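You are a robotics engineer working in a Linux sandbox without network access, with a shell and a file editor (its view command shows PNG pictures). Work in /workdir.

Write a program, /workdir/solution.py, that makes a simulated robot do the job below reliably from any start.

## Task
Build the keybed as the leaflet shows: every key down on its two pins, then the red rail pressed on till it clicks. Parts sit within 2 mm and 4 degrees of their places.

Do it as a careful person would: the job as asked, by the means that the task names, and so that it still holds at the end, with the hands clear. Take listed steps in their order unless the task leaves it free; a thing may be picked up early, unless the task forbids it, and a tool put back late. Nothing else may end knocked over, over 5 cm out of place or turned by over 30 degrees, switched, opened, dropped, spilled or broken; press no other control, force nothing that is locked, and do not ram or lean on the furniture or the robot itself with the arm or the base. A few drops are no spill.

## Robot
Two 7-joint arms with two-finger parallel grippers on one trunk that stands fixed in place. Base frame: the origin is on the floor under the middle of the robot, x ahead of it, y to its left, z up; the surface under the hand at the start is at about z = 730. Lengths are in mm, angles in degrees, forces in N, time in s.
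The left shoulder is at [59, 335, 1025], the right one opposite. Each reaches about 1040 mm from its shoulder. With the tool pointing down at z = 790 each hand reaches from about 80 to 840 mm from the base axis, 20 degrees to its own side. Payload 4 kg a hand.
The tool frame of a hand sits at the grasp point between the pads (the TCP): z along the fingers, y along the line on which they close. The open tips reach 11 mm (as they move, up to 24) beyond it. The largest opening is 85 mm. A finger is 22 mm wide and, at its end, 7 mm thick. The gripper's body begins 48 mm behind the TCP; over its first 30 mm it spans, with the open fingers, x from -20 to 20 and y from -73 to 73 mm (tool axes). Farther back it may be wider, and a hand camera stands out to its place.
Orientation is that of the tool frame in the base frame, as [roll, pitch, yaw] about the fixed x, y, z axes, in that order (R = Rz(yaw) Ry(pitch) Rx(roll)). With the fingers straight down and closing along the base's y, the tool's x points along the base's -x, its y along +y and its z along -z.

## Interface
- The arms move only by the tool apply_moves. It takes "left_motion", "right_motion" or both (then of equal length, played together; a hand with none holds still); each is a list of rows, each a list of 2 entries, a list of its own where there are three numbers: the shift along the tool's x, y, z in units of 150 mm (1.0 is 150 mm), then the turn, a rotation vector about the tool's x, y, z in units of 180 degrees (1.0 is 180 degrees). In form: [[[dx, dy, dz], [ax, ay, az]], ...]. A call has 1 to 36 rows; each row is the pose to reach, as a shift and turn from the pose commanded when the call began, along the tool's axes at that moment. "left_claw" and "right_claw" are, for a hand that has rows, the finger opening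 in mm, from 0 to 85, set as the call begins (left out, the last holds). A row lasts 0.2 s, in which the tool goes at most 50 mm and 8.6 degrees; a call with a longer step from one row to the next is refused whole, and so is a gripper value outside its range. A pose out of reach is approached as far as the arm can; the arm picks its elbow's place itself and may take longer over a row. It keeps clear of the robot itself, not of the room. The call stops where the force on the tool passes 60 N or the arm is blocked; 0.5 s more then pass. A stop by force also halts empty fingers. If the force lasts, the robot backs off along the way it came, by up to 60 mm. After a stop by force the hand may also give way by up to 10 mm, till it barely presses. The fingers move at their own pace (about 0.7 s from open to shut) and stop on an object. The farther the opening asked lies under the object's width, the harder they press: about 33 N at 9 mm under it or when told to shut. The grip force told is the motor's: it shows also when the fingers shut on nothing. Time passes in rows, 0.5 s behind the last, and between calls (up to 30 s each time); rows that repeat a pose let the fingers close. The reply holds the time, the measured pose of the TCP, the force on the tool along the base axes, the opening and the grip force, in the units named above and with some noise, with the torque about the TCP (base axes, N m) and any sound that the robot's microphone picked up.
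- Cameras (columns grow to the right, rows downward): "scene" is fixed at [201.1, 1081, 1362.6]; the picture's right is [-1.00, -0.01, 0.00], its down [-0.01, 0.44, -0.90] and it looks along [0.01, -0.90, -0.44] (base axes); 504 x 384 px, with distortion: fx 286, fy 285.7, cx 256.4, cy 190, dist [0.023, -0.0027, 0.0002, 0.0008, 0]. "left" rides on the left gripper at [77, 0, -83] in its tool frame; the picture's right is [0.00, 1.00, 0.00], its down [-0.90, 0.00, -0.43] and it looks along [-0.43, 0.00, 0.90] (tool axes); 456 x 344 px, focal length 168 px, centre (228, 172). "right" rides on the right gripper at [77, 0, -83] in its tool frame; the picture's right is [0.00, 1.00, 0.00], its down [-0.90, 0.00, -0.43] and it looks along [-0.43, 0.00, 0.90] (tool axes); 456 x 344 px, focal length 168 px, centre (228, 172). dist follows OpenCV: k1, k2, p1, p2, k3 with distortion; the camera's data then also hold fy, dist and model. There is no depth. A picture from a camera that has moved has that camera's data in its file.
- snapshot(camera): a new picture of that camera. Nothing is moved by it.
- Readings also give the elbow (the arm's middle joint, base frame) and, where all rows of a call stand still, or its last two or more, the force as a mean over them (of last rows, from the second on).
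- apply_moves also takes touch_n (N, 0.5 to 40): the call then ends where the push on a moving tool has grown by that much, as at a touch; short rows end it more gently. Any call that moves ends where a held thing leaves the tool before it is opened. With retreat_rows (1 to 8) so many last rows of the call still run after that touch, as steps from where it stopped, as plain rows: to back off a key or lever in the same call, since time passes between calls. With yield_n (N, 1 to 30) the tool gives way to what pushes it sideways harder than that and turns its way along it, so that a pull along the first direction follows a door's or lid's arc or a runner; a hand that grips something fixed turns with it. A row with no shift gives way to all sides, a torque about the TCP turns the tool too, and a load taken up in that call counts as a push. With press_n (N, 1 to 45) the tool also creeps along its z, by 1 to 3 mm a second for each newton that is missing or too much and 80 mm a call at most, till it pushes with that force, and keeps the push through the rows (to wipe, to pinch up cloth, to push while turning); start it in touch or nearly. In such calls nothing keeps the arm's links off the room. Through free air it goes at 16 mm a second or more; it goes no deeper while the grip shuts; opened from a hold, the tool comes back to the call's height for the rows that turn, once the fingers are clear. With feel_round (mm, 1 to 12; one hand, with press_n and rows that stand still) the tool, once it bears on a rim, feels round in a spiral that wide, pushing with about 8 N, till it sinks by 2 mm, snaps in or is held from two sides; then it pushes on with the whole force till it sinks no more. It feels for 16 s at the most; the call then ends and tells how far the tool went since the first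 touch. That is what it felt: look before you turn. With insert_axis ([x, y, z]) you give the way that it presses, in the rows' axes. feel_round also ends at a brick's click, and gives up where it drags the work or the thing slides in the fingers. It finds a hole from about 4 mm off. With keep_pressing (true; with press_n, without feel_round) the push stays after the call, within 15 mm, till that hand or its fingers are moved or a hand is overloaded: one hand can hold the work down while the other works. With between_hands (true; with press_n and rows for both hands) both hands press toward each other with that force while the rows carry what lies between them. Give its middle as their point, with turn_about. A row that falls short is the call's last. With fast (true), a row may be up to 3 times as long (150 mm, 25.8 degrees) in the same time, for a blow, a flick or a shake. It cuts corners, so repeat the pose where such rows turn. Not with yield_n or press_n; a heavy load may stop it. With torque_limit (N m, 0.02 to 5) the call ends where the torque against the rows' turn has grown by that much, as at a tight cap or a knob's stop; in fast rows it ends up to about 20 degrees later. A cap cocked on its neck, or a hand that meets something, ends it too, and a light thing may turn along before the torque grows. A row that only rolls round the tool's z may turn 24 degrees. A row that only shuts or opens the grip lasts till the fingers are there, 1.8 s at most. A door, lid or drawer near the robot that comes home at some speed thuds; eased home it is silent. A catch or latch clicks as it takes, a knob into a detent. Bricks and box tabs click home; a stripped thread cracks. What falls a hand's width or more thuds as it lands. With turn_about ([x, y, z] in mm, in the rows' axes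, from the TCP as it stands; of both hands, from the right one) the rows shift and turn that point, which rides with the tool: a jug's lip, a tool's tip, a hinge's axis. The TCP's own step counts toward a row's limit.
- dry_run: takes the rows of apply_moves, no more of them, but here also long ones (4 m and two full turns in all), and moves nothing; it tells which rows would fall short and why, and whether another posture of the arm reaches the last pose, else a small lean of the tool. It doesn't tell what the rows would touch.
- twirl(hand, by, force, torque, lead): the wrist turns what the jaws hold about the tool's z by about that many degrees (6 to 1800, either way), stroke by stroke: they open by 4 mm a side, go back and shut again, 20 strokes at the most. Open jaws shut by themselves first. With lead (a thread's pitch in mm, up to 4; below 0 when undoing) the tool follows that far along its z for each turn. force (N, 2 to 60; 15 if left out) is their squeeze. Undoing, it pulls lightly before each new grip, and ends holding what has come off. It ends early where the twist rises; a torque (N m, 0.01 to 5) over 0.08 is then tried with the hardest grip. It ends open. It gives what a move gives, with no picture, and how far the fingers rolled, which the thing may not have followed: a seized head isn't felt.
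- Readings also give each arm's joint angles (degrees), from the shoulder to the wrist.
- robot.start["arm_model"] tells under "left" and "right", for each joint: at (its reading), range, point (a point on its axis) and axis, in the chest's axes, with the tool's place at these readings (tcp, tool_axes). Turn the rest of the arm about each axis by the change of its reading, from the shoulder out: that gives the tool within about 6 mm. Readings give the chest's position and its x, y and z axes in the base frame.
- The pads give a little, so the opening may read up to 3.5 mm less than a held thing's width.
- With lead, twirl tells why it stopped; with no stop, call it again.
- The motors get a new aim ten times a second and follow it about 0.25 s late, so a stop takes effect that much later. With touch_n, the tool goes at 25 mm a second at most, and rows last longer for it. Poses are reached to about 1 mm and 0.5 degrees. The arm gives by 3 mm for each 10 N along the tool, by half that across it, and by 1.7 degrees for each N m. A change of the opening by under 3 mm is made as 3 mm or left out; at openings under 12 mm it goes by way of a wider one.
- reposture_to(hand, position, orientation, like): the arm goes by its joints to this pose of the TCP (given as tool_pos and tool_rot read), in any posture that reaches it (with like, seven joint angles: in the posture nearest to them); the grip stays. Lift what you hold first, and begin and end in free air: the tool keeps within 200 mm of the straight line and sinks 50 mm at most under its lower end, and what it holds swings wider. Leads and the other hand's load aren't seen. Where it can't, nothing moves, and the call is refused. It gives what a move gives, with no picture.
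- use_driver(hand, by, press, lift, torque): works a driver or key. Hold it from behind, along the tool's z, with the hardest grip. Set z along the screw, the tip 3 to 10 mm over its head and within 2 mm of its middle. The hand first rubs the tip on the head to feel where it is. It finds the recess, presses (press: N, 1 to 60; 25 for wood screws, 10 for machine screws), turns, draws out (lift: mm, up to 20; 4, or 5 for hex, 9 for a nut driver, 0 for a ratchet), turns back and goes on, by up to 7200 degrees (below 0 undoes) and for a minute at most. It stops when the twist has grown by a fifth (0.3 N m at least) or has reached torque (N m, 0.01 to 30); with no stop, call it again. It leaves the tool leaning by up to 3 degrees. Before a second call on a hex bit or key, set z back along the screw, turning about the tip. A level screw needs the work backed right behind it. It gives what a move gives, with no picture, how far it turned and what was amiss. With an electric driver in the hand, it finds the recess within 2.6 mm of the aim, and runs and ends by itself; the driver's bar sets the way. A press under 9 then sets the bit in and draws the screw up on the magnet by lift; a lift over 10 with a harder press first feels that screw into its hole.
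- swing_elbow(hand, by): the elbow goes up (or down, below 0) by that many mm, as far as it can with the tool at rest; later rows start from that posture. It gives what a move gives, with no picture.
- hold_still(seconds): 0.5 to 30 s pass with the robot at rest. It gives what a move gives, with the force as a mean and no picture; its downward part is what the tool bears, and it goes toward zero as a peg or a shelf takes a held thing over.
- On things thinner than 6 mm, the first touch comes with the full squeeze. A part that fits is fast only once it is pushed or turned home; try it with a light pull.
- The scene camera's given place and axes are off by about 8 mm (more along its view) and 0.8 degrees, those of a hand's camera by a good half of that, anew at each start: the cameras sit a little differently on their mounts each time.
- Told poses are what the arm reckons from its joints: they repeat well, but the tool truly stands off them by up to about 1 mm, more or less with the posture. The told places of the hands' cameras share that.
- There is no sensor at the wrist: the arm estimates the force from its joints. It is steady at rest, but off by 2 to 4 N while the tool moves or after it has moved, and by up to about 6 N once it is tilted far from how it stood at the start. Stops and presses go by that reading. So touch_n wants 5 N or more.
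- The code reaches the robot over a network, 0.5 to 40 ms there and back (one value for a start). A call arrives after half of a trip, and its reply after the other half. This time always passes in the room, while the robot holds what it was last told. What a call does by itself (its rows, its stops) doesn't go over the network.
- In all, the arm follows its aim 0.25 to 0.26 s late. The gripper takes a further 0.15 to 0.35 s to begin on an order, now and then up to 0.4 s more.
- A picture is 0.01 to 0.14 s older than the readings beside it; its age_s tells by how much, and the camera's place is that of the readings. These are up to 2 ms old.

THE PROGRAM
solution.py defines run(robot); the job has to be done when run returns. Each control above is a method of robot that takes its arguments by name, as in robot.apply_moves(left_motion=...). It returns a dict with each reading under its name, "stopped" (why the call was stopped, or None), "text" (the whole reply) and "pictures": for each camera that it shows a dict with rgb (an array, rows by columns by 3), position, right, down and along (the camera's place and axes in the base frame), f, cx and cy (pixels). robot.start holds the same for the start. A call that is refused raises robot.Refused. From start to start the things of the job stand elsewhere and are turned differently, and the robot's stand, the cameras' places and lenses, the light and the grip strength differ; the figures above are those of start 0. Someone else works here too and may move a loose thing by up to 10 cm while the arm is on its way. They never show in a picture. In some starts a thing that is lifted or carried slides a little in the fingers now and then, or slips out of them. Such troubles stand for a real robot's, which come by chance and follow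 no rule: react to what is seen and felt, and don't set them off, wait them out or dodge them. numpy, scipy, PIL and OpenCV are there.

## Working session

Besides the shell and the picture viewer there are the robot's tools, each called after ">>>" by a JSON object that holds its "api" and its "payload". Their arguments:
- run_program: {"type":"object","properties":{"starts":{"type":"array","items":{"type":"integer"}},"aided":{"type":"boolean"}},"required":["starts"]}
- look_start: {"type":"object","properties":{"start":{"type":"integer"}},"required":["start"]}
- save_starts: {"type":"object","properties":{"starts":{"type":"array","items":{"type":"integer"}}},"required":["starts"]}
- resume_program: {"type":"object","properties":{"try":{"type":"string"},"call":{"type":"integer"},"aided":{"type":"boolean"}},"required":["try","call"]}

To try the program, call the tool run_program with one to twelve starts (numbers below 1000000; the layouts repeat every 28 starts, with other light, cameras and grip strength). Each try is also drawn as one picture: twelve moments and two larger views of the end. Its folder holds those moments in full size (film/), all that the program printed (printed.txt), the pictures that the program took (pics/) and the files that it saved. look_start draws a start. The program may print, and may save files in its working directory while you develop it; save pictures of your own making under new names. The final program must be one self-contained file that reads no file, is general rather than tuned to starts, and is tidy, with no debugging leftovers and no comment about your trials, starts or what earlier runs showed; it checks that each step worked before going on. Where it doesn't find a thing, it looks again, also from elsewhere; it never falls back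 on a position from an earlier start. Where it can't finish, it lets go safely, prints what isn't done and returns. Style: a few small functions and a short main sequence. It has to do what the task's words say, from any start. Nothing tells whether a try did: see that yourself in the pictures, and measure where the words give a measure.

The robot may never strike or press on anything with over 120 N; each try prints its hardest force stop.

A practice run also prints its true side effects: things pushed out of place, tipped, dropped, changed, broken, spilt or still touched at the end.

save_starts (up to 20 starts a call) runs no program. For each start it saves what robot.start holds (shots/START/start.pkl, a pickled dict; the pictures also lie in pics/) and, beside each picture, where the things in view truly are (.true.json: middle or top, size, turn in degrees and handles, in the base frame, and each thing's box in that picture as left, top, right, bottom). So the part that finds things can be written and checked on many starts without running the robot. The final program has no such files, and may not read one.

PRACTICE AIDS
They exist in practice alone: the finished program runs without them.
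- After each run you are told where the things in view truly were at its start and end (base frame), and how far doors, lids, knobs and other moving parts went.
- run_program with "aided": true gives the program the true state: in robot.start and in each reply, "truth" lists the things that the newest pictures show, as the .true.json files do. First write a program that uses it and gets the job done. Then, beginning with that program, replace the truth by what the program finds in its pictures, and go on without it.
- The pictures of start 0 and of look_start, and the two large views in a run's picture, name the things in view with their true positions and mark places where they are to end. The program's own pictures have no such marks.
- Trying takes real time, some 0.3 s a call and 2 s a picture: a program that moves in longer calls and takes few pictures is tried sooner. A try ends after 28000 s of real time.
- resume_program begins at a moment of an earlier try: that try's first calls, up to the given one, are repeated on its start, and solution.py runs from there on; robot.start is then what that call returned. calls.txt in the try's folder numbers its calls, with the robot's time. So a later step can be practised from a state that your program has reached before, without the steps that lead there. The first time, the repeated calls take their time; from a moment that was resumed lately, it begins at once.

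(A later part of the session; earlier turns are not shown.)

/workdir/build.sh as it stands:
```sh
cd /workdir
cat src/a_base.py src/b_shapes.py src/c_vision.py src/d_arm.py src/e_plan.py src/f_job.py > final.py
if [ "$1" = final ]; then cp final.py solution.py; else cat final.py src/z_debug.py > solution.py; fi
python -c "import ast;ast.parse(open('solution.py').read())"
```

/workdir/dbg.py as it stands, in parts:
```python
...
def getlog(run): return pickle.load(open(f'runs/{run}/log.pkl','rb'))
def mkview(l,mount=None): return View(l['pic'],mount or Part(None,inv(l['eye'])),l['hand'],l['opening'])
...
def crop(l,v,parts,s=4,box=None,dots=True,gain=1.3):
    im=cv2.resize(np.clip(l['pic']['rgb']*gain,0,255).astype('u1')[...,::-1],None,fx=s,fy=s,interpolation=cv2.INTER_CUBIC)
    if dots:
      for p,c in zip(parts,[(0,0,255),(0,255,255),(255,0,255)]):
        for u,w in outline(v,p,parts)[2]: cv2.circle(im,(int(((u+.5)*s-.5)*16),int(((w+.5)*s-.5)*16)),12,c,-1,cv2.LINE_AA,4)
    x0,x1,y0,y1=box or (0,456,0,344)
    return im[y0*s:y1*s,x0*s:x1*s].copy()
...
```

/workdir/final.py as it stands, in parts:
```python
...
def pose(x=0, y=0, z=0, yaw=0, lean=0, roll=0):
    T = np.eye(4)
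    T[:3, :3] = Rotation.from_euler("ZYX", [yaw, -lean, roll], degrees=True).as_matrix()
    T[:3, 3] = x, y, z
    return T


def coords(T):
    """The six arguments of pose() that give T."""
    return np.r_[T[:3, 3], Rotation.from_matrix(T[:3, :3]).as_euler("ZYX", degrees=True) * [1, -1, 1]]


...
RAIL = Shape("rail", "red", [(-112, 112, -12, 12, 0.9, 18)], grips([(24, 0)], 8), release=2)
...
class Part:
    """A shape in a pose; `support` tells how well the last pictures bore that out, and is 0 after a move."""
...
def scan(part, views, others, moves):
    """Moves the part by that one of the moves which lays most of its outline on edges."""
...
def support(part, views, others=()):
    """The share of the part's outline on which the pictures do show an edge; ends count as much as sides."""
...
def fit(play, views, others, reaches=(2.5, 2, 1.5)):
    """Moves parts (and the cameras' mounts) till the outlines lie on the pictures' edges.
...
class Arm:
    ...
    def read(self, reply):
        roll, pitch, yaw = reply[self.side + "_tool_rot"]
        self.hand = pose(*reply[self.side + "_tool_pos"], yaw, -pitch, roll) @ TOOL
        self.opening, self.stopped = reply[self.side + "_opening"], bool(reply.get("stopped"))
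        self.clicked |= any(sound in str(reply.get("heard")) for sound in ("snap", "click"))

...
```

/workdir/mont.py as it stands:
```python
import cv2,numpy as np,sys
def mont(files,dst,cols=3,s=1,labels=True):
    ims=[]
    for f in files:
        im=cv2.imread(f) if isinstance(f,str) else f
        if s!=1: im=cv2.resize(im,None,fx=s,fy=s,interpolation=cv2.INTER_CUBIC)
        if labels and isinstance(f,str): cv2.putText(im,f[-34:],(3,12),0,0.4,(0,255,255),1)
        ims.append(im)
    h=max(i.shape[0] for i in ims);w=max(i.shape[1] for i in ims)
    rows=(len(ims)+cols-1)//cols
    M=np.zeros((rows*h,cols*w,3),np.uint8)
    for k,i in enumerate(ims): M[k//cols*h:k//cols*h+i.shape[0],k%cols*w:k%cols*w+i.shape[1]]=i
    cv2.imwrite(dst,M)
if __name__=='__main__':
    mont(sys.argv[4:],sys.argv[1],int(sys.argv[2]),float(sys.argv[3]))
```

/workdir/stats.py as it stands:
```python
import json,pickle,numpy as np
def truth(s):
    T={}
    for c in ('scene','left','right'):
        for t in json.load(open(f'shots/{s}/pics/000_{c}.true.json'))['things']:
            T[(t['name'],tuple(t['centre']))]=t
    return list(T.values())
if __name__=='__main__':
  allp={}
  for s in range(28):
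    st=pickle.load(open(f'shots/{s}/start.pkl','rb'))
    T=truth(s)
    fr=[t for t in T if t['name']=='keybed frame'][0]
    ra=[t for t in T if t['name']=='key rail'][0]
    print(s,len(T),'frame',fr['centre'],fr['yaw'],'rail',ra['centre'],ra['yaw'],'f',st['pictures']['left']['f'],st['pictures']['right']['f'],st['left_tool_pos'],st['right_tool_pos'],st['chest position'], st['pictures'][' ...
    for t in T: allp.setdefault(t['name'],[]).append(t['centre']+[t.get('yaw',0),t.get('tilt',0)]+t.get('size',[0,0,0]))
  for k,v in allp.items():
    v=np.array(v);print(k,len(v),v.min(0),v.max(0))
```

```bash
cd /workdir/runs/026_start283 && ls pics | wc -l; ls pics | head -8; awk '$2>=960 && $2<=1420' calls.txt | tr '\n' ';' | sed 's/ s apply_moves/ m/g; s/ s snapshot/ SNAP/g; s/ s reposture_to/ rep/g'; echo; cat pics/$(ls pics | grep json | head -1)
```

```text
676
000_left.json
000_left.png
000_right.json
000_right.png
000_scene.json
000_scene.png
012_left.json
012_left.png
457 960.4 m;458 960.4 SNAP;459 962.0 m;460 963.0 m;461 965.3 m;462 966.6 m;463 971.5 m;464 973.2 m;465 973.2 SNAP;466 975.3 m;467 976.6 m;468 979.9 m;469 981.2 m;470 982.7 m;471 984.0 m;472 985.4 m;473 989.6 m;474 991.3 m;475 993.2 m;476 996.0 m;477 996.0 SNAP;478 997.5 m;479 998.5 m;480 1000.8 m;481 1002.1 m;482 1006.2 m;483 1006.2 SNAP;484 1008.3 m;485 1009.6 m;486 1012.9 m;487 1014.2 m;488 1015.7 m;489 1017.1 m;490 1018.4 m;491 1022.4 m;492 1024.1 m;493 1029.0 m;494 1029.8 rep;495 1031.5 m;496 1036.6 m;497 1037.5 m;498 1037.5 SNAP;499 1038.9 m;500 1039.8 m;501 1042.2 m;502 1043.5 m;503 1048.4 m;504 1049.3 m;505 1049.3 SNAP;506 1051.3 m;507 1052.7 m;508 1056.0 m;509 1057.3 m;510 1058.8 m;511 1060.1 m;512 1061.4 m;513 1065.7 m;514 1067.5 m;515 1072.7 m;516 1073.7 m;517 1074.5 rep;518 1076.0 m;519 1079.9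 m;520 1079.9 SNAP;521 1081.3 m;522 1082.4 m;523 1084.7 m;524 1086.0 m;525 1090.9 m;526 1095.7 m;527 1095.7 SNAP;528 1097.7 m;529 1099.0 m;530 1101.4 m;531 1118.7 m;532 1120.2 m;533 1121.8 m;534 1121.8 SNAP;535 1126.2 m;536 1127.5 m;537 1129.0 m;538 1133.3 m;539 1136.2 rep;540 1138.1 m;541 1141.6 m;542 1141.7 SNAP;543 1144.4 m;544 1144.4 SNAP;545 1146.5 m;546 1146.5 SNAP;547 1149.9 m;548 1149.9 SNAP;549 1152.6 m;550 1152.6 SNAP;551 1156.5 m;552 1156.6 SNAP;553 1159.3 m;554 1159.3 SNAP;555 1162.0 m;556 1162.1 SNAP;557 1166.0 m;558 1166.0 SNAP;559 1169.1 m;560 1169.1 SNAP;561 1171.1 m;562 1174.6 m;563 1176.3 rep;564 1179.6 m;565 1179.6 SNAP;566 1182.1 m;567 1182.1 SNAP;568 1184.1 m;569 1184.1 SNAP;570 1187.4 m;571 1187.4 SNAP;572 1190.2 m;573 1190.2 SNAP;574 1194.1 m;575 1194.1 SNAP;576 1196.9 m;577 1196.9 SNAP;578 1199.6 m;579 1199.6 SNAP;580 1203.5 m;581 1203.6 SNAP;582 1206.5 m;583 1206.5 SNAP;584 1239.8 m;585 1241.4 rep;586 1242.9 m;587 1247.8 m;588 1248.5 m;589 1248.6 SNAP;590 1250.0 m;591 1250.9 m;592 1253.0 m;593 1254.3 m;594 1259.2 m;595 1261.3 m;596 1262.8 m;597 1266.9 m;598 1270.0 m;599 1271.3 m;600 1272.6 m;601 1274.1 m;602 1278.2 m;603 1281.6 rep;604 1286.8 m;605 1288.1 m;606 1291.0 m;607 1292.3 m;608 1293.8 m;609 1298.7 m;610 1300.9 rep;611 1302.4 m;612 1305.7 m;613 1305.7 SNAP;614 1308.7 m;615 1308.7 SNAP;616 1310.8 m;617 1310.8 SNAP;618 1314.1 m;619 1314.2 SNAP;620 1316.9 m;621 1316.9 SNAP;622 1320.6 m;623 1320.6 SNAP;624 1323.4 m;625 1323.4 SNAP;626 1326.1 m;627 1326.1 SNAP;628 1329.9 m;629 1329.9 SNAP;630 1332.8 m;631 1332.8 SNAP;632 1334.5 m;633 1338.1 m;634 1339.6 rep;635 1343.1 m;636 1343.1 SNAP;637 1346.3 m;638 1346.3 SNAP;639 1348.4 m;640 1348.4 SNAP;641 1351.8 m;642 1351.8 SNAP;643 1354.5 m;644 1354.5 SNAP;645 1358.7 m;646 1358.7 SNAP;647 1361.6 m;648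 1361.6 SNAP;649 1364.5 m;650 1364.6 SNAP;651 1368.1 m;652 1368.1 SNAP;653 1370.8 m;654 1370.8 SNAP;655 1402.4 m;656 1405.5 m;657 1405.5 SNAP;658 1406.9 m;659 1407.8 m;660 1410.0 m;661 1411.5 m;662 1414.4 m;663 1414.4 SNAP;664 1416.4 m;665 1417.7 m;
{"position": [461.0, 322.2, 1053.4], "right": [-0.0033, 1.0, 0.0008], "down": [0.9029, 0.0026, 0.4299], "along": [0.4299, 0.0021, -0.9029], "f": 168.4, "cx": 228.0, "cy": 172.0, "age_s": 0.044}
```

```bash
cd /workdir/runs/026_start283 && ls pics | grep png | tr '\n' ' ' | cut -c1-3500
```

```text
000_left.png 000_right.png 000_scene.png 012_left.png 014_left.png 016_left.png 019_left.png 021_left.png 024_left.png 026_left.png 029_left.png 031_left.png 034_left.png 040_right.png 043_right.png 045_right.png 048_right.png 050_right.png 053_right.png 055_right.png 058_right.png 060_right.png 063_right.png 067_right.png 080_right.png 086_left.png 094_left.png 1005_right.png 1012_right.png 1029_left.png 1031_left.png 1033_left.png 1036_left.png 1038_left.png 1040_left.png 1042_left.png 1044_left.png 1046_left.png 1048_left.png 1053_right.png 1055_right.png 1057_right.png 1059_right.png 1061_right.png 1063_right.png 1065_right.png 1067_right.png 1069_right.png 1071_right.png 1074_right.png 1080_right.png 1088_right.png 1095_right.png 1102_right.png 1117_left.png 1119_left.png 111_right.png 1121_left.png 1123_left.png 1125_left.png 1127_left.png 1129_left.png 1131_left.png 1133_left.png 1136_left.png 1141_right.png 1143_right.png 1145_right.png 1147_right.png 1149_right.png 1151_right.png 1153_right.png 1155_right.png 1157_right.png 1159_right.png 1163_right.png 1170_right.png 1177_right.png 1185_right.png 118_right.png 1192_right.png 1209_left.png 1211_left.png 1213_left.png 1215_left.png 1217_left.png 1219_left.png 1221_left.png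 1223_left.png 1225_left.png 1227_left.png 1232_right.png 1234_right.png 1236_right.png 1238_right.png 1240_right.png 1242_right.png 1244_right.png 1246_right.png 1249_right.png 1251_right.png 1254_right.png 1261_right.png 1268_right.png 1275_right.png 1282_right.png 1299_left.png 1301_left.png 1303_left.png 1305_left.png 1307_left.png 1309_left.png 1311_left.png 1313_left.png 1315_left.png 1317_left.png 1322_right.png 1324_right.png 1326_right.png 1328_right.png 1330_right.png 1332_right.png 1334_right.png 1336_right.png 1338_right.png 1340_right.png 1343_right.png 1349_right.png 1357_right.png 1364_right.png 1371_right.png 137_left.png 145_left.png 159_left.png 172_left.png 174_left.png 176_left.png 178_left.png 180_left.png 182_left.png 185_left.png 187_left.png 189_left.png 191_left.png 197_right.png 199_right.png 201_right.png 203_right.png 205_right.png 208_right.png 210_right.png 212_right.png 214_right.png 216_right.png 222_left.png 229_left.png 245_right.png 252_right.png 267_left.png 275_left.png 298_left.png 300_left.png 302_left.png 304_left.png 306_left.png 308_left.png 310_left.png 312_left.png 314_left.png 316_left.png 322_right.png 324_right.png 326_right.png 328_right.png 330_right.png 332_right.png 334_right.png 336_right.png 339_right.png 341_right.png 358_left.png 361_left.png 363_left.png 365_left.png 367_left.png 369_left.png 371_left.png 373_left.png 375_left.png 377_left.png 382_right.png 385_right.png 387_right.png 389_right.png 391_right.png 393_right.png 395_right.png 397_right.png 399_right.png 401_right.png 406_right.png 413_right.png 426_right.png 432_right.png 444_right.png 451_right.png 465_left.png 471_left.png 484_left.png 491_left.png 507_right.png 514_right.png 526_right.png 533_right.png 548_left.png 555_left.png 571_right.png 578_right.png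 586_right.png 594_left.png 596_left.png 598_left.png 600_left.png 602_left.png 604_left.png 606_left.png 608_left.png 610_left.png 612_left.png 618_right.png 620_right.png 622_right.png 624_right.png 626_right.png 628_right.png 630_right.png 632_right.png 634_right.png 636_right.png 643_left.png 667_left.png 670_left.png 672_left.png 674_left.png 676_left.png 678_left.png 680_left.png 682_left.png 684_left.png 686_left.png 691_right.png 6
```

```bash
cd /workdir/runs/026_start283 && python3 -c "
from PIL import Image
fs=['571_right','578_right','586_right','643_left','713_right','720_right']
import os
al=sorted(int(f.split('_')[0]) for f in os.listdir('pics') if f.endswith('png') and 700<int(f.split('_')[0])<800);print(al)
fs=['571_right','578_right','586_right','643_left']
W=Image.new('RGB',(456*3,int(344*3)))
for i,f in enumerate(fs):
    W.paste(Image.open(f'pics/{f}.png').resize((684,516),Image.LANCZOS),(684*(i%2),516*(i//2)))
W.save('/workdir/m283.png')
"; cat pics/578_right.json; cat pics/586_right.json
```

```text
[701, 703, 705, 707, 709, 713, 719, 726, 733, 741, 756, 758, 760, 762, 764, 766, 768, 770, 772, 774, 780, 782, 784, 786, 788, 790, 792, 794, 796, 798]
{"position": [735.9, -126.4, 856.0], "right": [-0.9979, 0.0641, 0.0009], "down": [0.0371, 0.5661, 0.8235], "along": [0.0522, 0.8219, -0.5672], "f": 168.4, "cx": 228.0, "cy": 172.0, "age_s": 0.023}{"position": [735.6, -122.8, 856.4], "right": [-0.9979, 0.0639, -0.0006], "down": [0.0352, 0.5564, 0.8302], "along": [0.0534, 0.8284, -0.5575], "f": 168.4, "cx": 228.0, "cy": 172.0, "age_s": 0.029}
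```

View /workdir/m283.png

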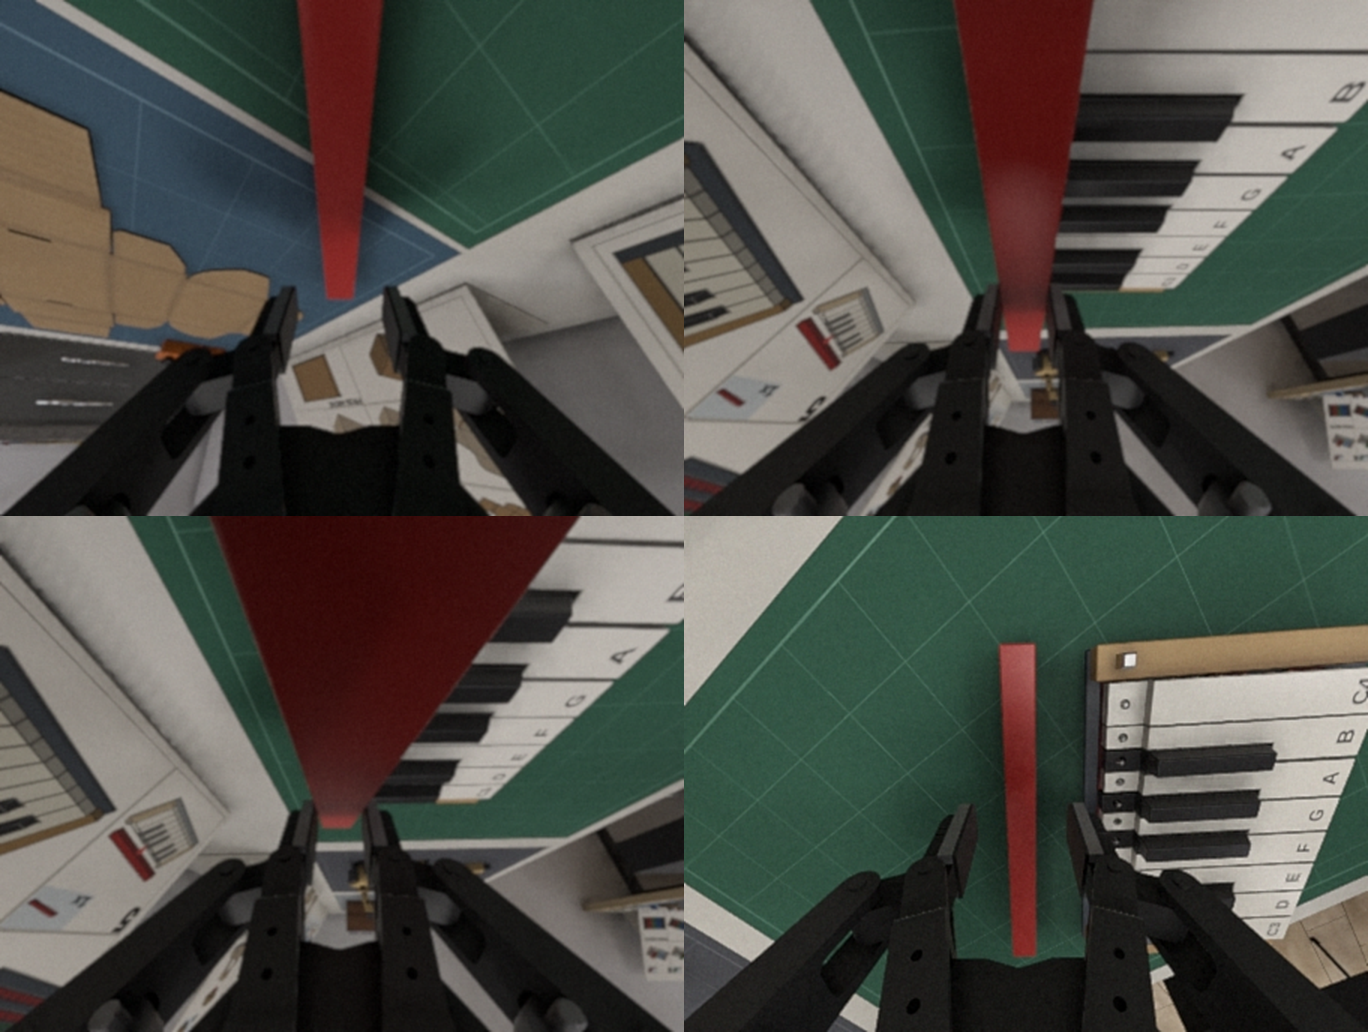

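```bash
cd /workdir/runs/026_start283 && python3 -c "
from PIL import Image
fs=['713_right','719_right','726_right','1343_right']
W=Image.new('RGB',(456*3,int(344*3)))
for i,f in enumerate(fs):
    W.paste(Image.open(f'pics/{f}.png').resize((684,516),Image.LANCZOS),(684*(i%2),516*(i//2)))
W.save('/workdir/m283b.png')
"
```

```text
(no output)
```

View /workdir/m283b.png

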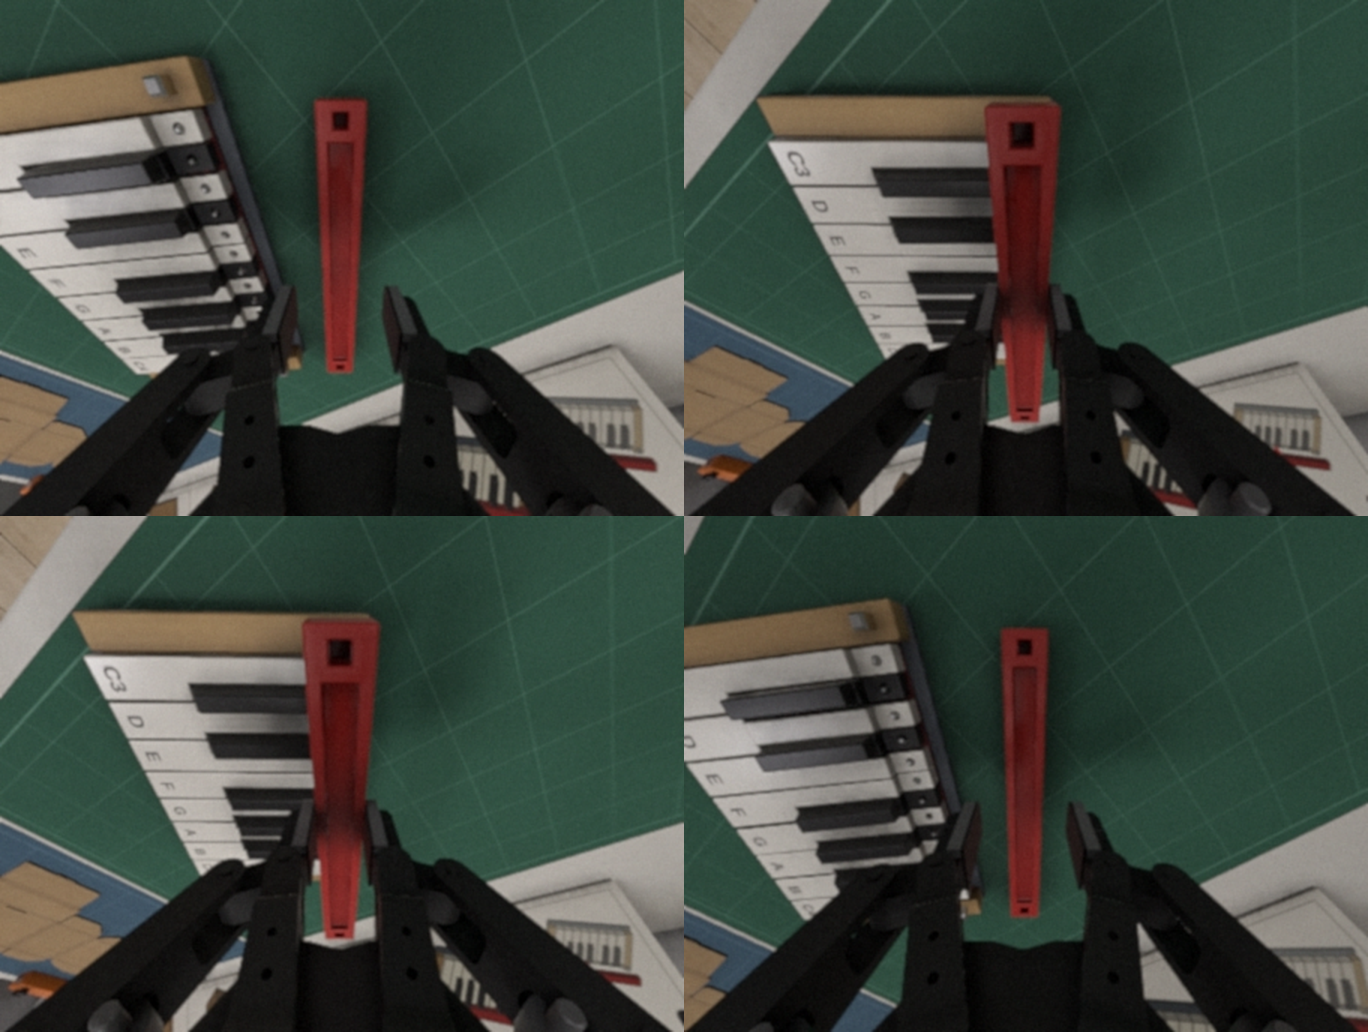

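```bash
cd /workdir && grep -c "stopped on its way" runs/02[45]_*/printed.txt | tr '\n' ' '; echo; for r in runs/02[45]_*; do grep -B2 "MISHAP.*stopped on its way" $r/log.txt | cut -c1-260; done; cat mkres.py; cat summ.py
```

```text
runs/024_start106/printed.txt:0 runs/024_start136/printed.txt:0 runs/024_start59/printed.txt:1 runs/024_start67/printed.txt:0 runs/024_start76/printed.txt:1 runs/024_start82/printed.txt:0 runs/024_start90/printed.txt:0 runs/024_start97/printed.txt:0 runs/025_start101/printed.txt:0 runs/025_start102/printed.txt:0 runs/025_start107/printed.txt:1 runs/025_start109/printed.txt:0 runs/025_start111/printed.txt:2 runs/025_start84/printed.txt:1 runs/025_start88/printed.txt:0 runs/025_start93/printed.txt:0 runs/025_start94/printed.txt:1 runs/025_start96/printed.txt:0 runs/025_start98/printed.txt:0 runs/025_start99/printed.txt:0 
[359]   follow left [762.3, 176.7, 774.6, 43.8, 20.0, 0.0] {'left_claw': 0.0} err [-0.4, 0.6, 0.4, 0.3, 0.0, 0.1] stop  F [-0.1, -0.2, 0.9] open 11.2 
[360]   follow left [672.8, -77.2, 822.7, -1.3, 20.0, -0.0] {} err [78.4, 243.9, -18.9, 40.0, 4.9, 13.3] stop row 6 (left hand): the held thing left the tool;  F [0.2, -1.0, 0.8] open 0.0 
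[360] MISHAP the left arm was stopped on its way
[336]   follow right [735.3, -287.4, 764.4, -274.3, 30.0, -0.0] {'right_claw': 0.0} err [-0.3, -0.2, 0.1, -0.2, 0.0, -0.2] stop  F [0.3, 0.4, -0.1] open 24.2 
[337]   follow right [744.2, -26.0, 822.7, -271.3, 30.0, -0.0] {} err [-123.3, 0.9, 70.4, -1.6, 0.0, -0.9] stop row 15 (right hand): the held thing left the tool F [-1.0, 1.8, -2.3] open 0.0 
[337] MISHAP the right arm was stopped on its way
[370] put_down left
[371]   follow left [667.1, 162.0, 803.1, 80.0, -5.1, 0.0] {} err [-85.1, -39.9, 18.7, 99.8, -6.1, -4.7] stop row 5 (left hand): the held thing left the tool;  F [-0.3, 0.7, 0.4] open 0.0 
[371] MISHAP the left arm was stopped on its way
[336] put_down left
[337]   follow left [587.7, 96.0, 802.8, 60.0, -0.1, 0.0] {} err [-0.0, 0.5, 4.1, 0.0, 0.3, -0.0] stop row 19 (left hand): the held thing left the tool; F [-0.2, 1.1, 1.3] open 0.0 
[337] MISHAP the left arm was stopped on its way
--
[462]   follow right [597.7, 115.5, 773.8, -120.2, -10.0, 0.0] {'right_claw': 0.0} err [-0.2, 0.1, 0.1, -0.1, 0.1, -0.1] stop  F [-0.1, -1.1, -2.1] open 11.2 
[463]   follow right [631.6, -258.2, 822.3, -83.6, -9.9, -0.0] {} err [-369.1, 8.5, -65.9, -36.1, -2.1, 5.8] stop row 5 (right hand): the held thing left the tool; F [-0.8, -0.1, -1.7] open 0.0 
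[463] MISHAP the right arm was stopped on its way
[333]   follow right [470.4, 331.0, 774.7, -125.5, -25.0, 0.0] {'right_claw': 0.0} err [0.0, -0.6, 0.1, -0.1, -0.0, -0.0] stop  F [1.6, 0.2, -0.1] open 11.2 
[334]   follow right [654.5, -16.0, 822.8, -176.6, -25.0, -0.0] {} err [145.3, -357.3, 74.5, 45.3, -8.1, -19.5] stop row 5 (right hand): the held thing left the tool; F [-0.6, 1.8, -0.2] open 0.0 
[334] MISHAP the right arm was stopped on its way
[283]   follow right [584.1, 79.0, 773.2, -100.8, -5.0, -0.0] {'right_claw': 0.0} err [-0.5, 0.4, 0.2, 0.1, 0.1, -0.0] stop  F [-0.6, 1.6, 2.2] open 11.2 
[284]   follow right [664.6, -149.4, 821.4, -179.6, -4.9, -0.0] {} err [77.0, -228.2, 15.4, 78.0, -4.1, -4.7] stop row 6 (right hand): the held thing left the tool; F [-1.6, 1.6, 0.8] open 0.0 
[284] MISHAP the right arm was stopped on its way
"""mkres.py run call expfile : builds solution.py that resumes with the rail in hand"""
from dbg import *
import re
run,call,exp=sys.argv[1],int(sys.argv[2]),sys.argv[3]
L=getlog(run);past=[l for l in L if l['call']<=call]
st=[l['after'] for l in past if 'after' in l][-1]
fr=[f for l in past for f in l['fits'] if f['name']=='frame'][-1]
for l in open(f'runs/{run}/log.txt'):
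    m=re.match(r'\[(\d+)\] take (\w+) (.*) at (\[.*\]) grip (\[.*\])',l)
    if m and int(m.group(1))<=call: side,name,grip=m.group(2),m.group(3),eval(m.group(5))
    m=re.match(r'\[(\d+)\]   follow (\w+) (\[.*?\])',l)
    if m and int(m.group(1))<=call: aim=eval(m.group(3))
S=dict(mounts={k:v.tolist() for k,v in st['mounts'].items()},mat=st['mat'].tolist(),wall=float(st['wall']),frame=fr['pose'].tolist(),nb=len(fr['boxes']),side=side,name=name,grip=grip,aim=aim)
print(side,name,grip,aim)
tail=f'''
STATE={S!r}
def restore(robot):
    b=Bench(robot);S=STATE
    for a in b.arms:
        a.mount.pose=np.array(S["mounts"][a.side]);a.parked=a.side!=S["side"]
    b.mat=np.array(S["mat"],"f4");b.wall=S["wall"];b.frame=Part(FRAME,np.array(S["frame"]));b.frame.support=0.5
    for sh,seat in LEAFLET:
        if len(b.frame.shape.boxes)>=S["nb"]: break
        b.frame.shape=carrying(b.frame.shape,sh,seat);b.missing.remove(sh)
    arm=b.arms[S["side"]=="right"];arm.aim=arm.nearest(arm.hand,np.array(S["aim"]))
    grip=pose(*S["grip"]);part=Part(sh,arm.hand@inv(grip));b.loose=[part];arm.load=part,grip
    return b,arm,part,grip,seat
_look=Arm.look
def _init_arm(self,robot,side):
    self.robot, self.side, self.sign = robot, side, 1 if side == "left" else -1
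    self.shoulder, self.rest = np.array([59, 335 * self.sign, 1025]), pose(330, 480 * self.sign, 980, 90 * self.sign)
    self.load, self.parked, self.clicked = None, False, False
    self.read(robot.start);self.mount,self.aim=Part(None,pose()),coords(self.hand)
Arm.__init__=_init_arm
{open(exp).read()}
def _run(robot):
    experiment(*restore(robot))
def run(robot):
    try: _run(_Robot(robot))
    except Exception: print(traceback.format_exc()[-600:])
    pickle.dump(LOG, open("log.pkl", "wb"))
'''
os.system('sh build.sh');open('solution.py','a').write(tail)
import re,glob,sys,numpy as np
for f in sorted(glob.glob(f'runs/{sys.argv[1]}_*/log.txt')):
    cur=None;ev=[];H=[];so=[];last=''
    for l in open(f):
        n=l[1:l.find(']')]
        m=re.match(r'\[\d+\] install (.*)',l)
        if m: cur=m.group(1).replace(' key','')
        m=re.match(r'\[\d+\] set_on (\[.*\]) (\w+)',l)
        if m:
            c=eval(m.group(1));so.append(c)
            if c[2]>=8.5 and cur!='rail': ev.append(f'{n}:miss {cur} {c[2]}')
        m=re.match(r'\[\d+\] felt (\[.*\]) (.*)',l)
        if m: ev.append(f'felt{eval(m.group(1))[2]}'+('' if 'sank' in m.group(2) else '?'+m.group(2)))
        m=re.match(r'\[\d+\] press (\d+) N height (\S+)',l)
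        if m: 
            if cur=='rail': ev.append(f'P{m.group(1)}:{m.group(2)}')
            else: H.append(float(m.group(2)))
        if 'MISHAP' in l: ev.append(f'{n}:!{cur} '+(('SLIP' if 'held thing' in last else 'STOP '+last[-90:-1]) if 'on its way' in l else l.split('MISHAP ')[1].strip()))
        if 'SOUND' in l: ev.append(f'{n}:'+('snap' if 'snap' in l else 'thud'))
        if 'hand_over' in l: ev.append(f'{n}:HANDOVER')
        if 'Traceback' in l: ev.append('TRACEBACK')
        if 'follow' in l: last=l
    so=np.array(so or [[0]*6])
    print(f.split('/')[1][4:],f'h {min(H or [0])}..{max(H or [0])} xy sd',so[:,:2].std(0).round(1),'; '.join(ev))
```

```bash
cd /workdir && cat dbg.py; ls exp; cat build.sh; cat ed.py; nproc
```

```text
from harness import *
import os
G=load('a_base','b_shapes','c_vision','d_arm','e_plan','f_job');globals().update(G)
SH={s.name:s for s in WHITES+[BLACK,RAIL,FRAME]}
_FR=[FRAME]
def frame_shape(nb):
    while len(_FR[-1].boxes)<nb: 
        sh,seat=LEAFLET[len(_FR)-1];_FR.append(carrying(_FR[-1],sh,seat))
    return [f for f in _FR if len(f.boxes)==nb][0]
def getlog(run): return pickle.load(open(f'runs/{run}/log.pkl','rb'))
def mkview(l,mount=None): return View(l['pic'],mount or Part(None,inv(l['eye'])),l['hand'],l['opening'])
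def survey_views(L,first=0,n=20):
    M={}
    for l in L[first:first+n]: M.setdefault(l['side'],Part(None,inv(l['eye'])))
    return [mkview(l,M[l['side']]) for l in L[first:first+n]],M
def mkpart(f,key='pose'):
    return Part(frame_shape(len(f['boxes'])) if f['name']=='frame' else SH[f['name']],f[key])
def crop(l,v,parts,s=4,box=None,dots=True,gain=1.3):
    im=cv2.resize(np.clip(l['pic']['rgb']*gain,0,255).astype('u1')[...,::-1],None,fx=s,fy=s,interpolation=cv2.INTER_CUBIC)
    if dots:
      for p,c in zip(parts,[(0,0,255),(0,255,255),(255,0,255)]):
        for u,w in outline(v,p,parts)[2]: cv2.circle(im,(int(((u+.5)*s-.5)*16),int(((w+.5)*s-.5)*16)),12,c,-1,cv2.LINE_AA,4)
    x0,x1,y0,y1=box or (0,456,0,344)
    return im[y0*s:y1*s,x0*s:x1*s].copy()
if __name__=='__main__':
    L=getlog(sys.argv[1]);ims=[];s=int(sys.argv[2]);box=eval(sys.argv[3])
    for n in sys.argv[4:]:
        l=L[abs(int(n))];v=mkview(l);im=crop(l,v,[mkpart(f) for f in l['fits']],s,box,int(n)>0)
        cv2.putText(im,n,(4,16),0,.6,(0,255,0),2);ims.append(im)
    mont(ims,'v/a.png',max(1,min(len(ims),1500//ims[0].shape[1])))
e1.py
e2.py
e3.py
e4.py
e5.py
cd /workdir
cat src/a_base.py src/b_shapes.py src/c_vision.py src/d_arm.py src/e_plan.py src/f_job.py > final.py
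if [ "$1" = final ]; then cp final.py solution.py; else cat final.py src/z_debug.py > solution.py; fi
python -c "import ast;ast.parse(open('solution.py').read())"
def sub(f,a,b):
    f='src/'+f;s=open(f).read();assert s.count(a)==1,(f,s.count(a),a);open(f,'w').write(s.replace(a,b))
def between(f,a,b,new):
    f='src/'+f;s=open(f).read();i=s.index(a);j=s.index(b,i+1) if b else len(s);open(f,'w').write(s[:i]+new+s[j:])
2
```

```bash
cd /workdir && cat harness.py | head -40; cat > t30.py <<'E'
from dbg import *
import glob,re,json
from PIL import Image
SW=np.array([pose(x,0,z,0,l) for x in range(-12,13,4) for z in range(-6,7,2) for l in np.arange(-30,31,1.5)])
def held(v,hand,grip):
    p=Part(RAIL,hand@inv(grip));s0=support(p,[v])
    piv=pose(24,0,12)
    scan(p,[v],[],piv@SW@inv(piv))
    fit({p:(6,1,3,0.5,6,0.5)},[v],[])
    return coords(inv(piv)@grip@inv(hand)@p.pose@piv).round(1),round(s0,2),round(support(p,[v]),2),p
ims=[]
for f in sorted(glob.glob('runs/02[45]_*/log.txt')):
    run=f.split('/')[1];L=getlog(run);T=open(f).read().split('\n')
    tk=[(int(m.group(1)),eval(m.group(3))) for m in (re.match(r'\[(\d+)\] take (\w+) rail at .* grip (\[.*\])',l) for l in T) if m]
    for l in L:
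        g=[t for t in tk if t[0]<l['call']]
        if g and 20<l['opening']<28 and l['fits'] and l['fits'][0]['name']=='frame':
            v=mkview(l);r=held(v,l['hand'],pose(*g[-1][1]));print(run,l['call'],g[-1][1][3:5],*r[:3])
            ims.append(crop(l,v,[r[3]],1))
mont(ims[:20],'v/a.png',4)
E
python3 t30.py
```

```text
import pickle,sys,time,glob,numpy as np,cv2
from stats import truth
from mont import mont
def load(*names):
    G={}
    exec(compile(''.join(open(f'src/{n}.py').read() for n in names),'core','exec'),G)
    return G
NM={'low c':'C3','high c':'C4'}
def true_parts(G,things):
    out=[]
    for t in things:
        n=t['name'];yaw=t.get('yaw',0)+90
        if n=='keybed frame': sh=G['FRAME']
        elif n=='key rail': sh=G['RAIL'];yaw-=90
        elif n=='black piano key': sh=G['BLACK']
        elif n.endswith('piano key'): k=n[:-10];k=NM.get(k,k.upper());sh=[w for w in G['WHITES'] if w.name==k+' key'][0]
        else: continue
        out.append(G['Part'](sh,G['pose'](*t['centre'][:2],730,yaw)))
    return out
def views_of(G,f,sel=None):
    L=pickle.load(open(f,'rb'));arms={};V=[]
    for l in (L if sel is None else L[sel]):
        if l['side'] not in arms:
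            a=G['Arm'].__new__(G['Arm']);a.eye=l['eye'];a.side=l['side'];a.sign=1 if a.side=='left' else -1;arms[l['side']]=a
        a=arms[l['side']];a.hand=l['hand'];a.opening=l['opening'];V.append(G['View'](a,l['pic']))
    return V,arms
def drawv(G,v,parts,others=(),s=2,mask=True):
    im=v.image.copy()
    if mask: im[...,2]+=40*(1-v.free)
    im=cv2.resize(np.clip(im*1.3,0,255).astype('u1')[...,::-1],None,fx=s,fy=s,interpolation=cv2.INTER_CUBIC)
    for p in parts:
        for u,w in G['outline'](v,p,others)[2]: cv2.circle(im,(int(((u+.5)*s-.5)*16),int(((w+.5)*s-.5)*16)),8,(0,255,255),-1,cv2.LINE_AA,4)
    return im
SURV=sorted(glob.glob('runs/009_*/log.pkl')+glob.glob('runs/010_*/log.pkl'))
def startno(f): return int(f.split('start')[1].split('/')[0])
def calibrated(G,f):
    V,arms=views_of(G,f);P=true_parts(G,truth(startno(f)%28));eyes,poses=pickle.load(open(f.replace('log','cal'),'rb'))
    for s,a in arms.items(): a.eye=eyes[s]
    for p,t in zip(P,poses): p.pose=t
    return V,arms,P
024_start106 380 [0.0, -30.0] [-3.   0.3 -3.8 -0.2 -0.2 -0. ] 0.41 0.72
024_start136 365 [0.0, -30.0] [-2.8  0.3 -1.8 -0.1  0.3  0. ] 0.52 0.71
024_start59 513 [0.0, 30.0] [ 3.7  0.1 -1.8  0.3 -0.1 -0. ] 0.27 0.69
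024_start67 333 [180.0, -30.0] [ 3.5  0.1 -1.5 -0.1 -3.  -0. ] 0.55 0.71
024_start76 455 [180.0, -30.0] [ 0.6 -0.2 -0.8 -0.4  0.3  0. ] 0.44 0.7
024_start76 462 [180.0, -30.0] [ 0.2 -0.2 -1.5 -1.  -9.4 -0.2] 0.2 0.7
024_start82 321 [180.0, -25.0] [ 0.8 -0.2 -1.2 -0.1 -0.6 -0. ] 0.59 0.75
024_start90 344 [180.0, -15.0] [ 0.4 -0.1  0.1 -0.2 -1.1  0. ] 0.6 0.69
024_start90 351 [180.0, -15.0] [-4.4 -0.3 -5.7 -0.4 -0.1 -0. ] 0.16 0.55
024_start90 359 [180.0, -15.0] [  0.6   0.   -3.6  -1.  -13.1  -0.3] 0.19 0.68
024_start90 366 [180.0, -15.0] [ -0.4   0.1  -4.   -0.3 -14.2  -0.1] 0.17 0.68
024_start97 406 [180.0, -30.0] [ 3.  -0.1 -1.7 -0.2 -2.7 -0. ] 0.58 0.74
024_start97 413 [180.0, -30.0] [ 1.7 -0.  -0.8 -0.1 -2.7 -0. ] 0.3 0.71
025_start101 367 [0.0, 5.0] [ 2.4  0.2  0.1  0.1 -0.3  0. ] 0.4 0.68
025_start102 445 [0.0, -30.0] [ 1.1  0.2 -3.4 -0.3 -1.7 -0. ] 0.34 0.62
025_start107 465 [0.0, 25.0] [ 6.5  0.1 -1.3  0.4  0.1 -0. ] 0.35 0.66
025_start109 381 [0.0, 15.0] [ 0.3  0.  -0.6 -0.2 -0.   0. ] 0.5 0.74
025_start111 574 [180.0, -5.0] [ 0.7  0.1 -0.4  0.1  0.7 -0. ] 0.32 0.63
025_start84 445 [0.0, -30.0] [-1.5  0.1 -3.6  0.  -1.3 -0. ] 0.38 0.72
025_start88 367 [0.0, 30.0] [ 3.3  0.  -0.1  0.1  0.3  0. ] 0.34 0.72
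025_start93 422 [180.0, -25.0] [-0.3  0.   0.1 -0.  -0.2 -0.1] 0.54 0.69
025_start94 421 [0.0, -0.0] [-0.1 -0.3  1.4  0.2  0.5  0. ] 0.19 0.3
025_start96 328 [180.0, -15.0] [-0.6 -0.2 -0.6  0.   0.6 -0. ] 0.39 0.69
025_start98 320 [0.0, -5.0] [-0.3 -0.2  0.5 -0.1  1.2  0. ] 0.3 0.35
025_start99 372 [0.0, -0.0] [ 0.  -0.  -0.5 -0.3 -0.1 -0. ] 0.27 0.39
```

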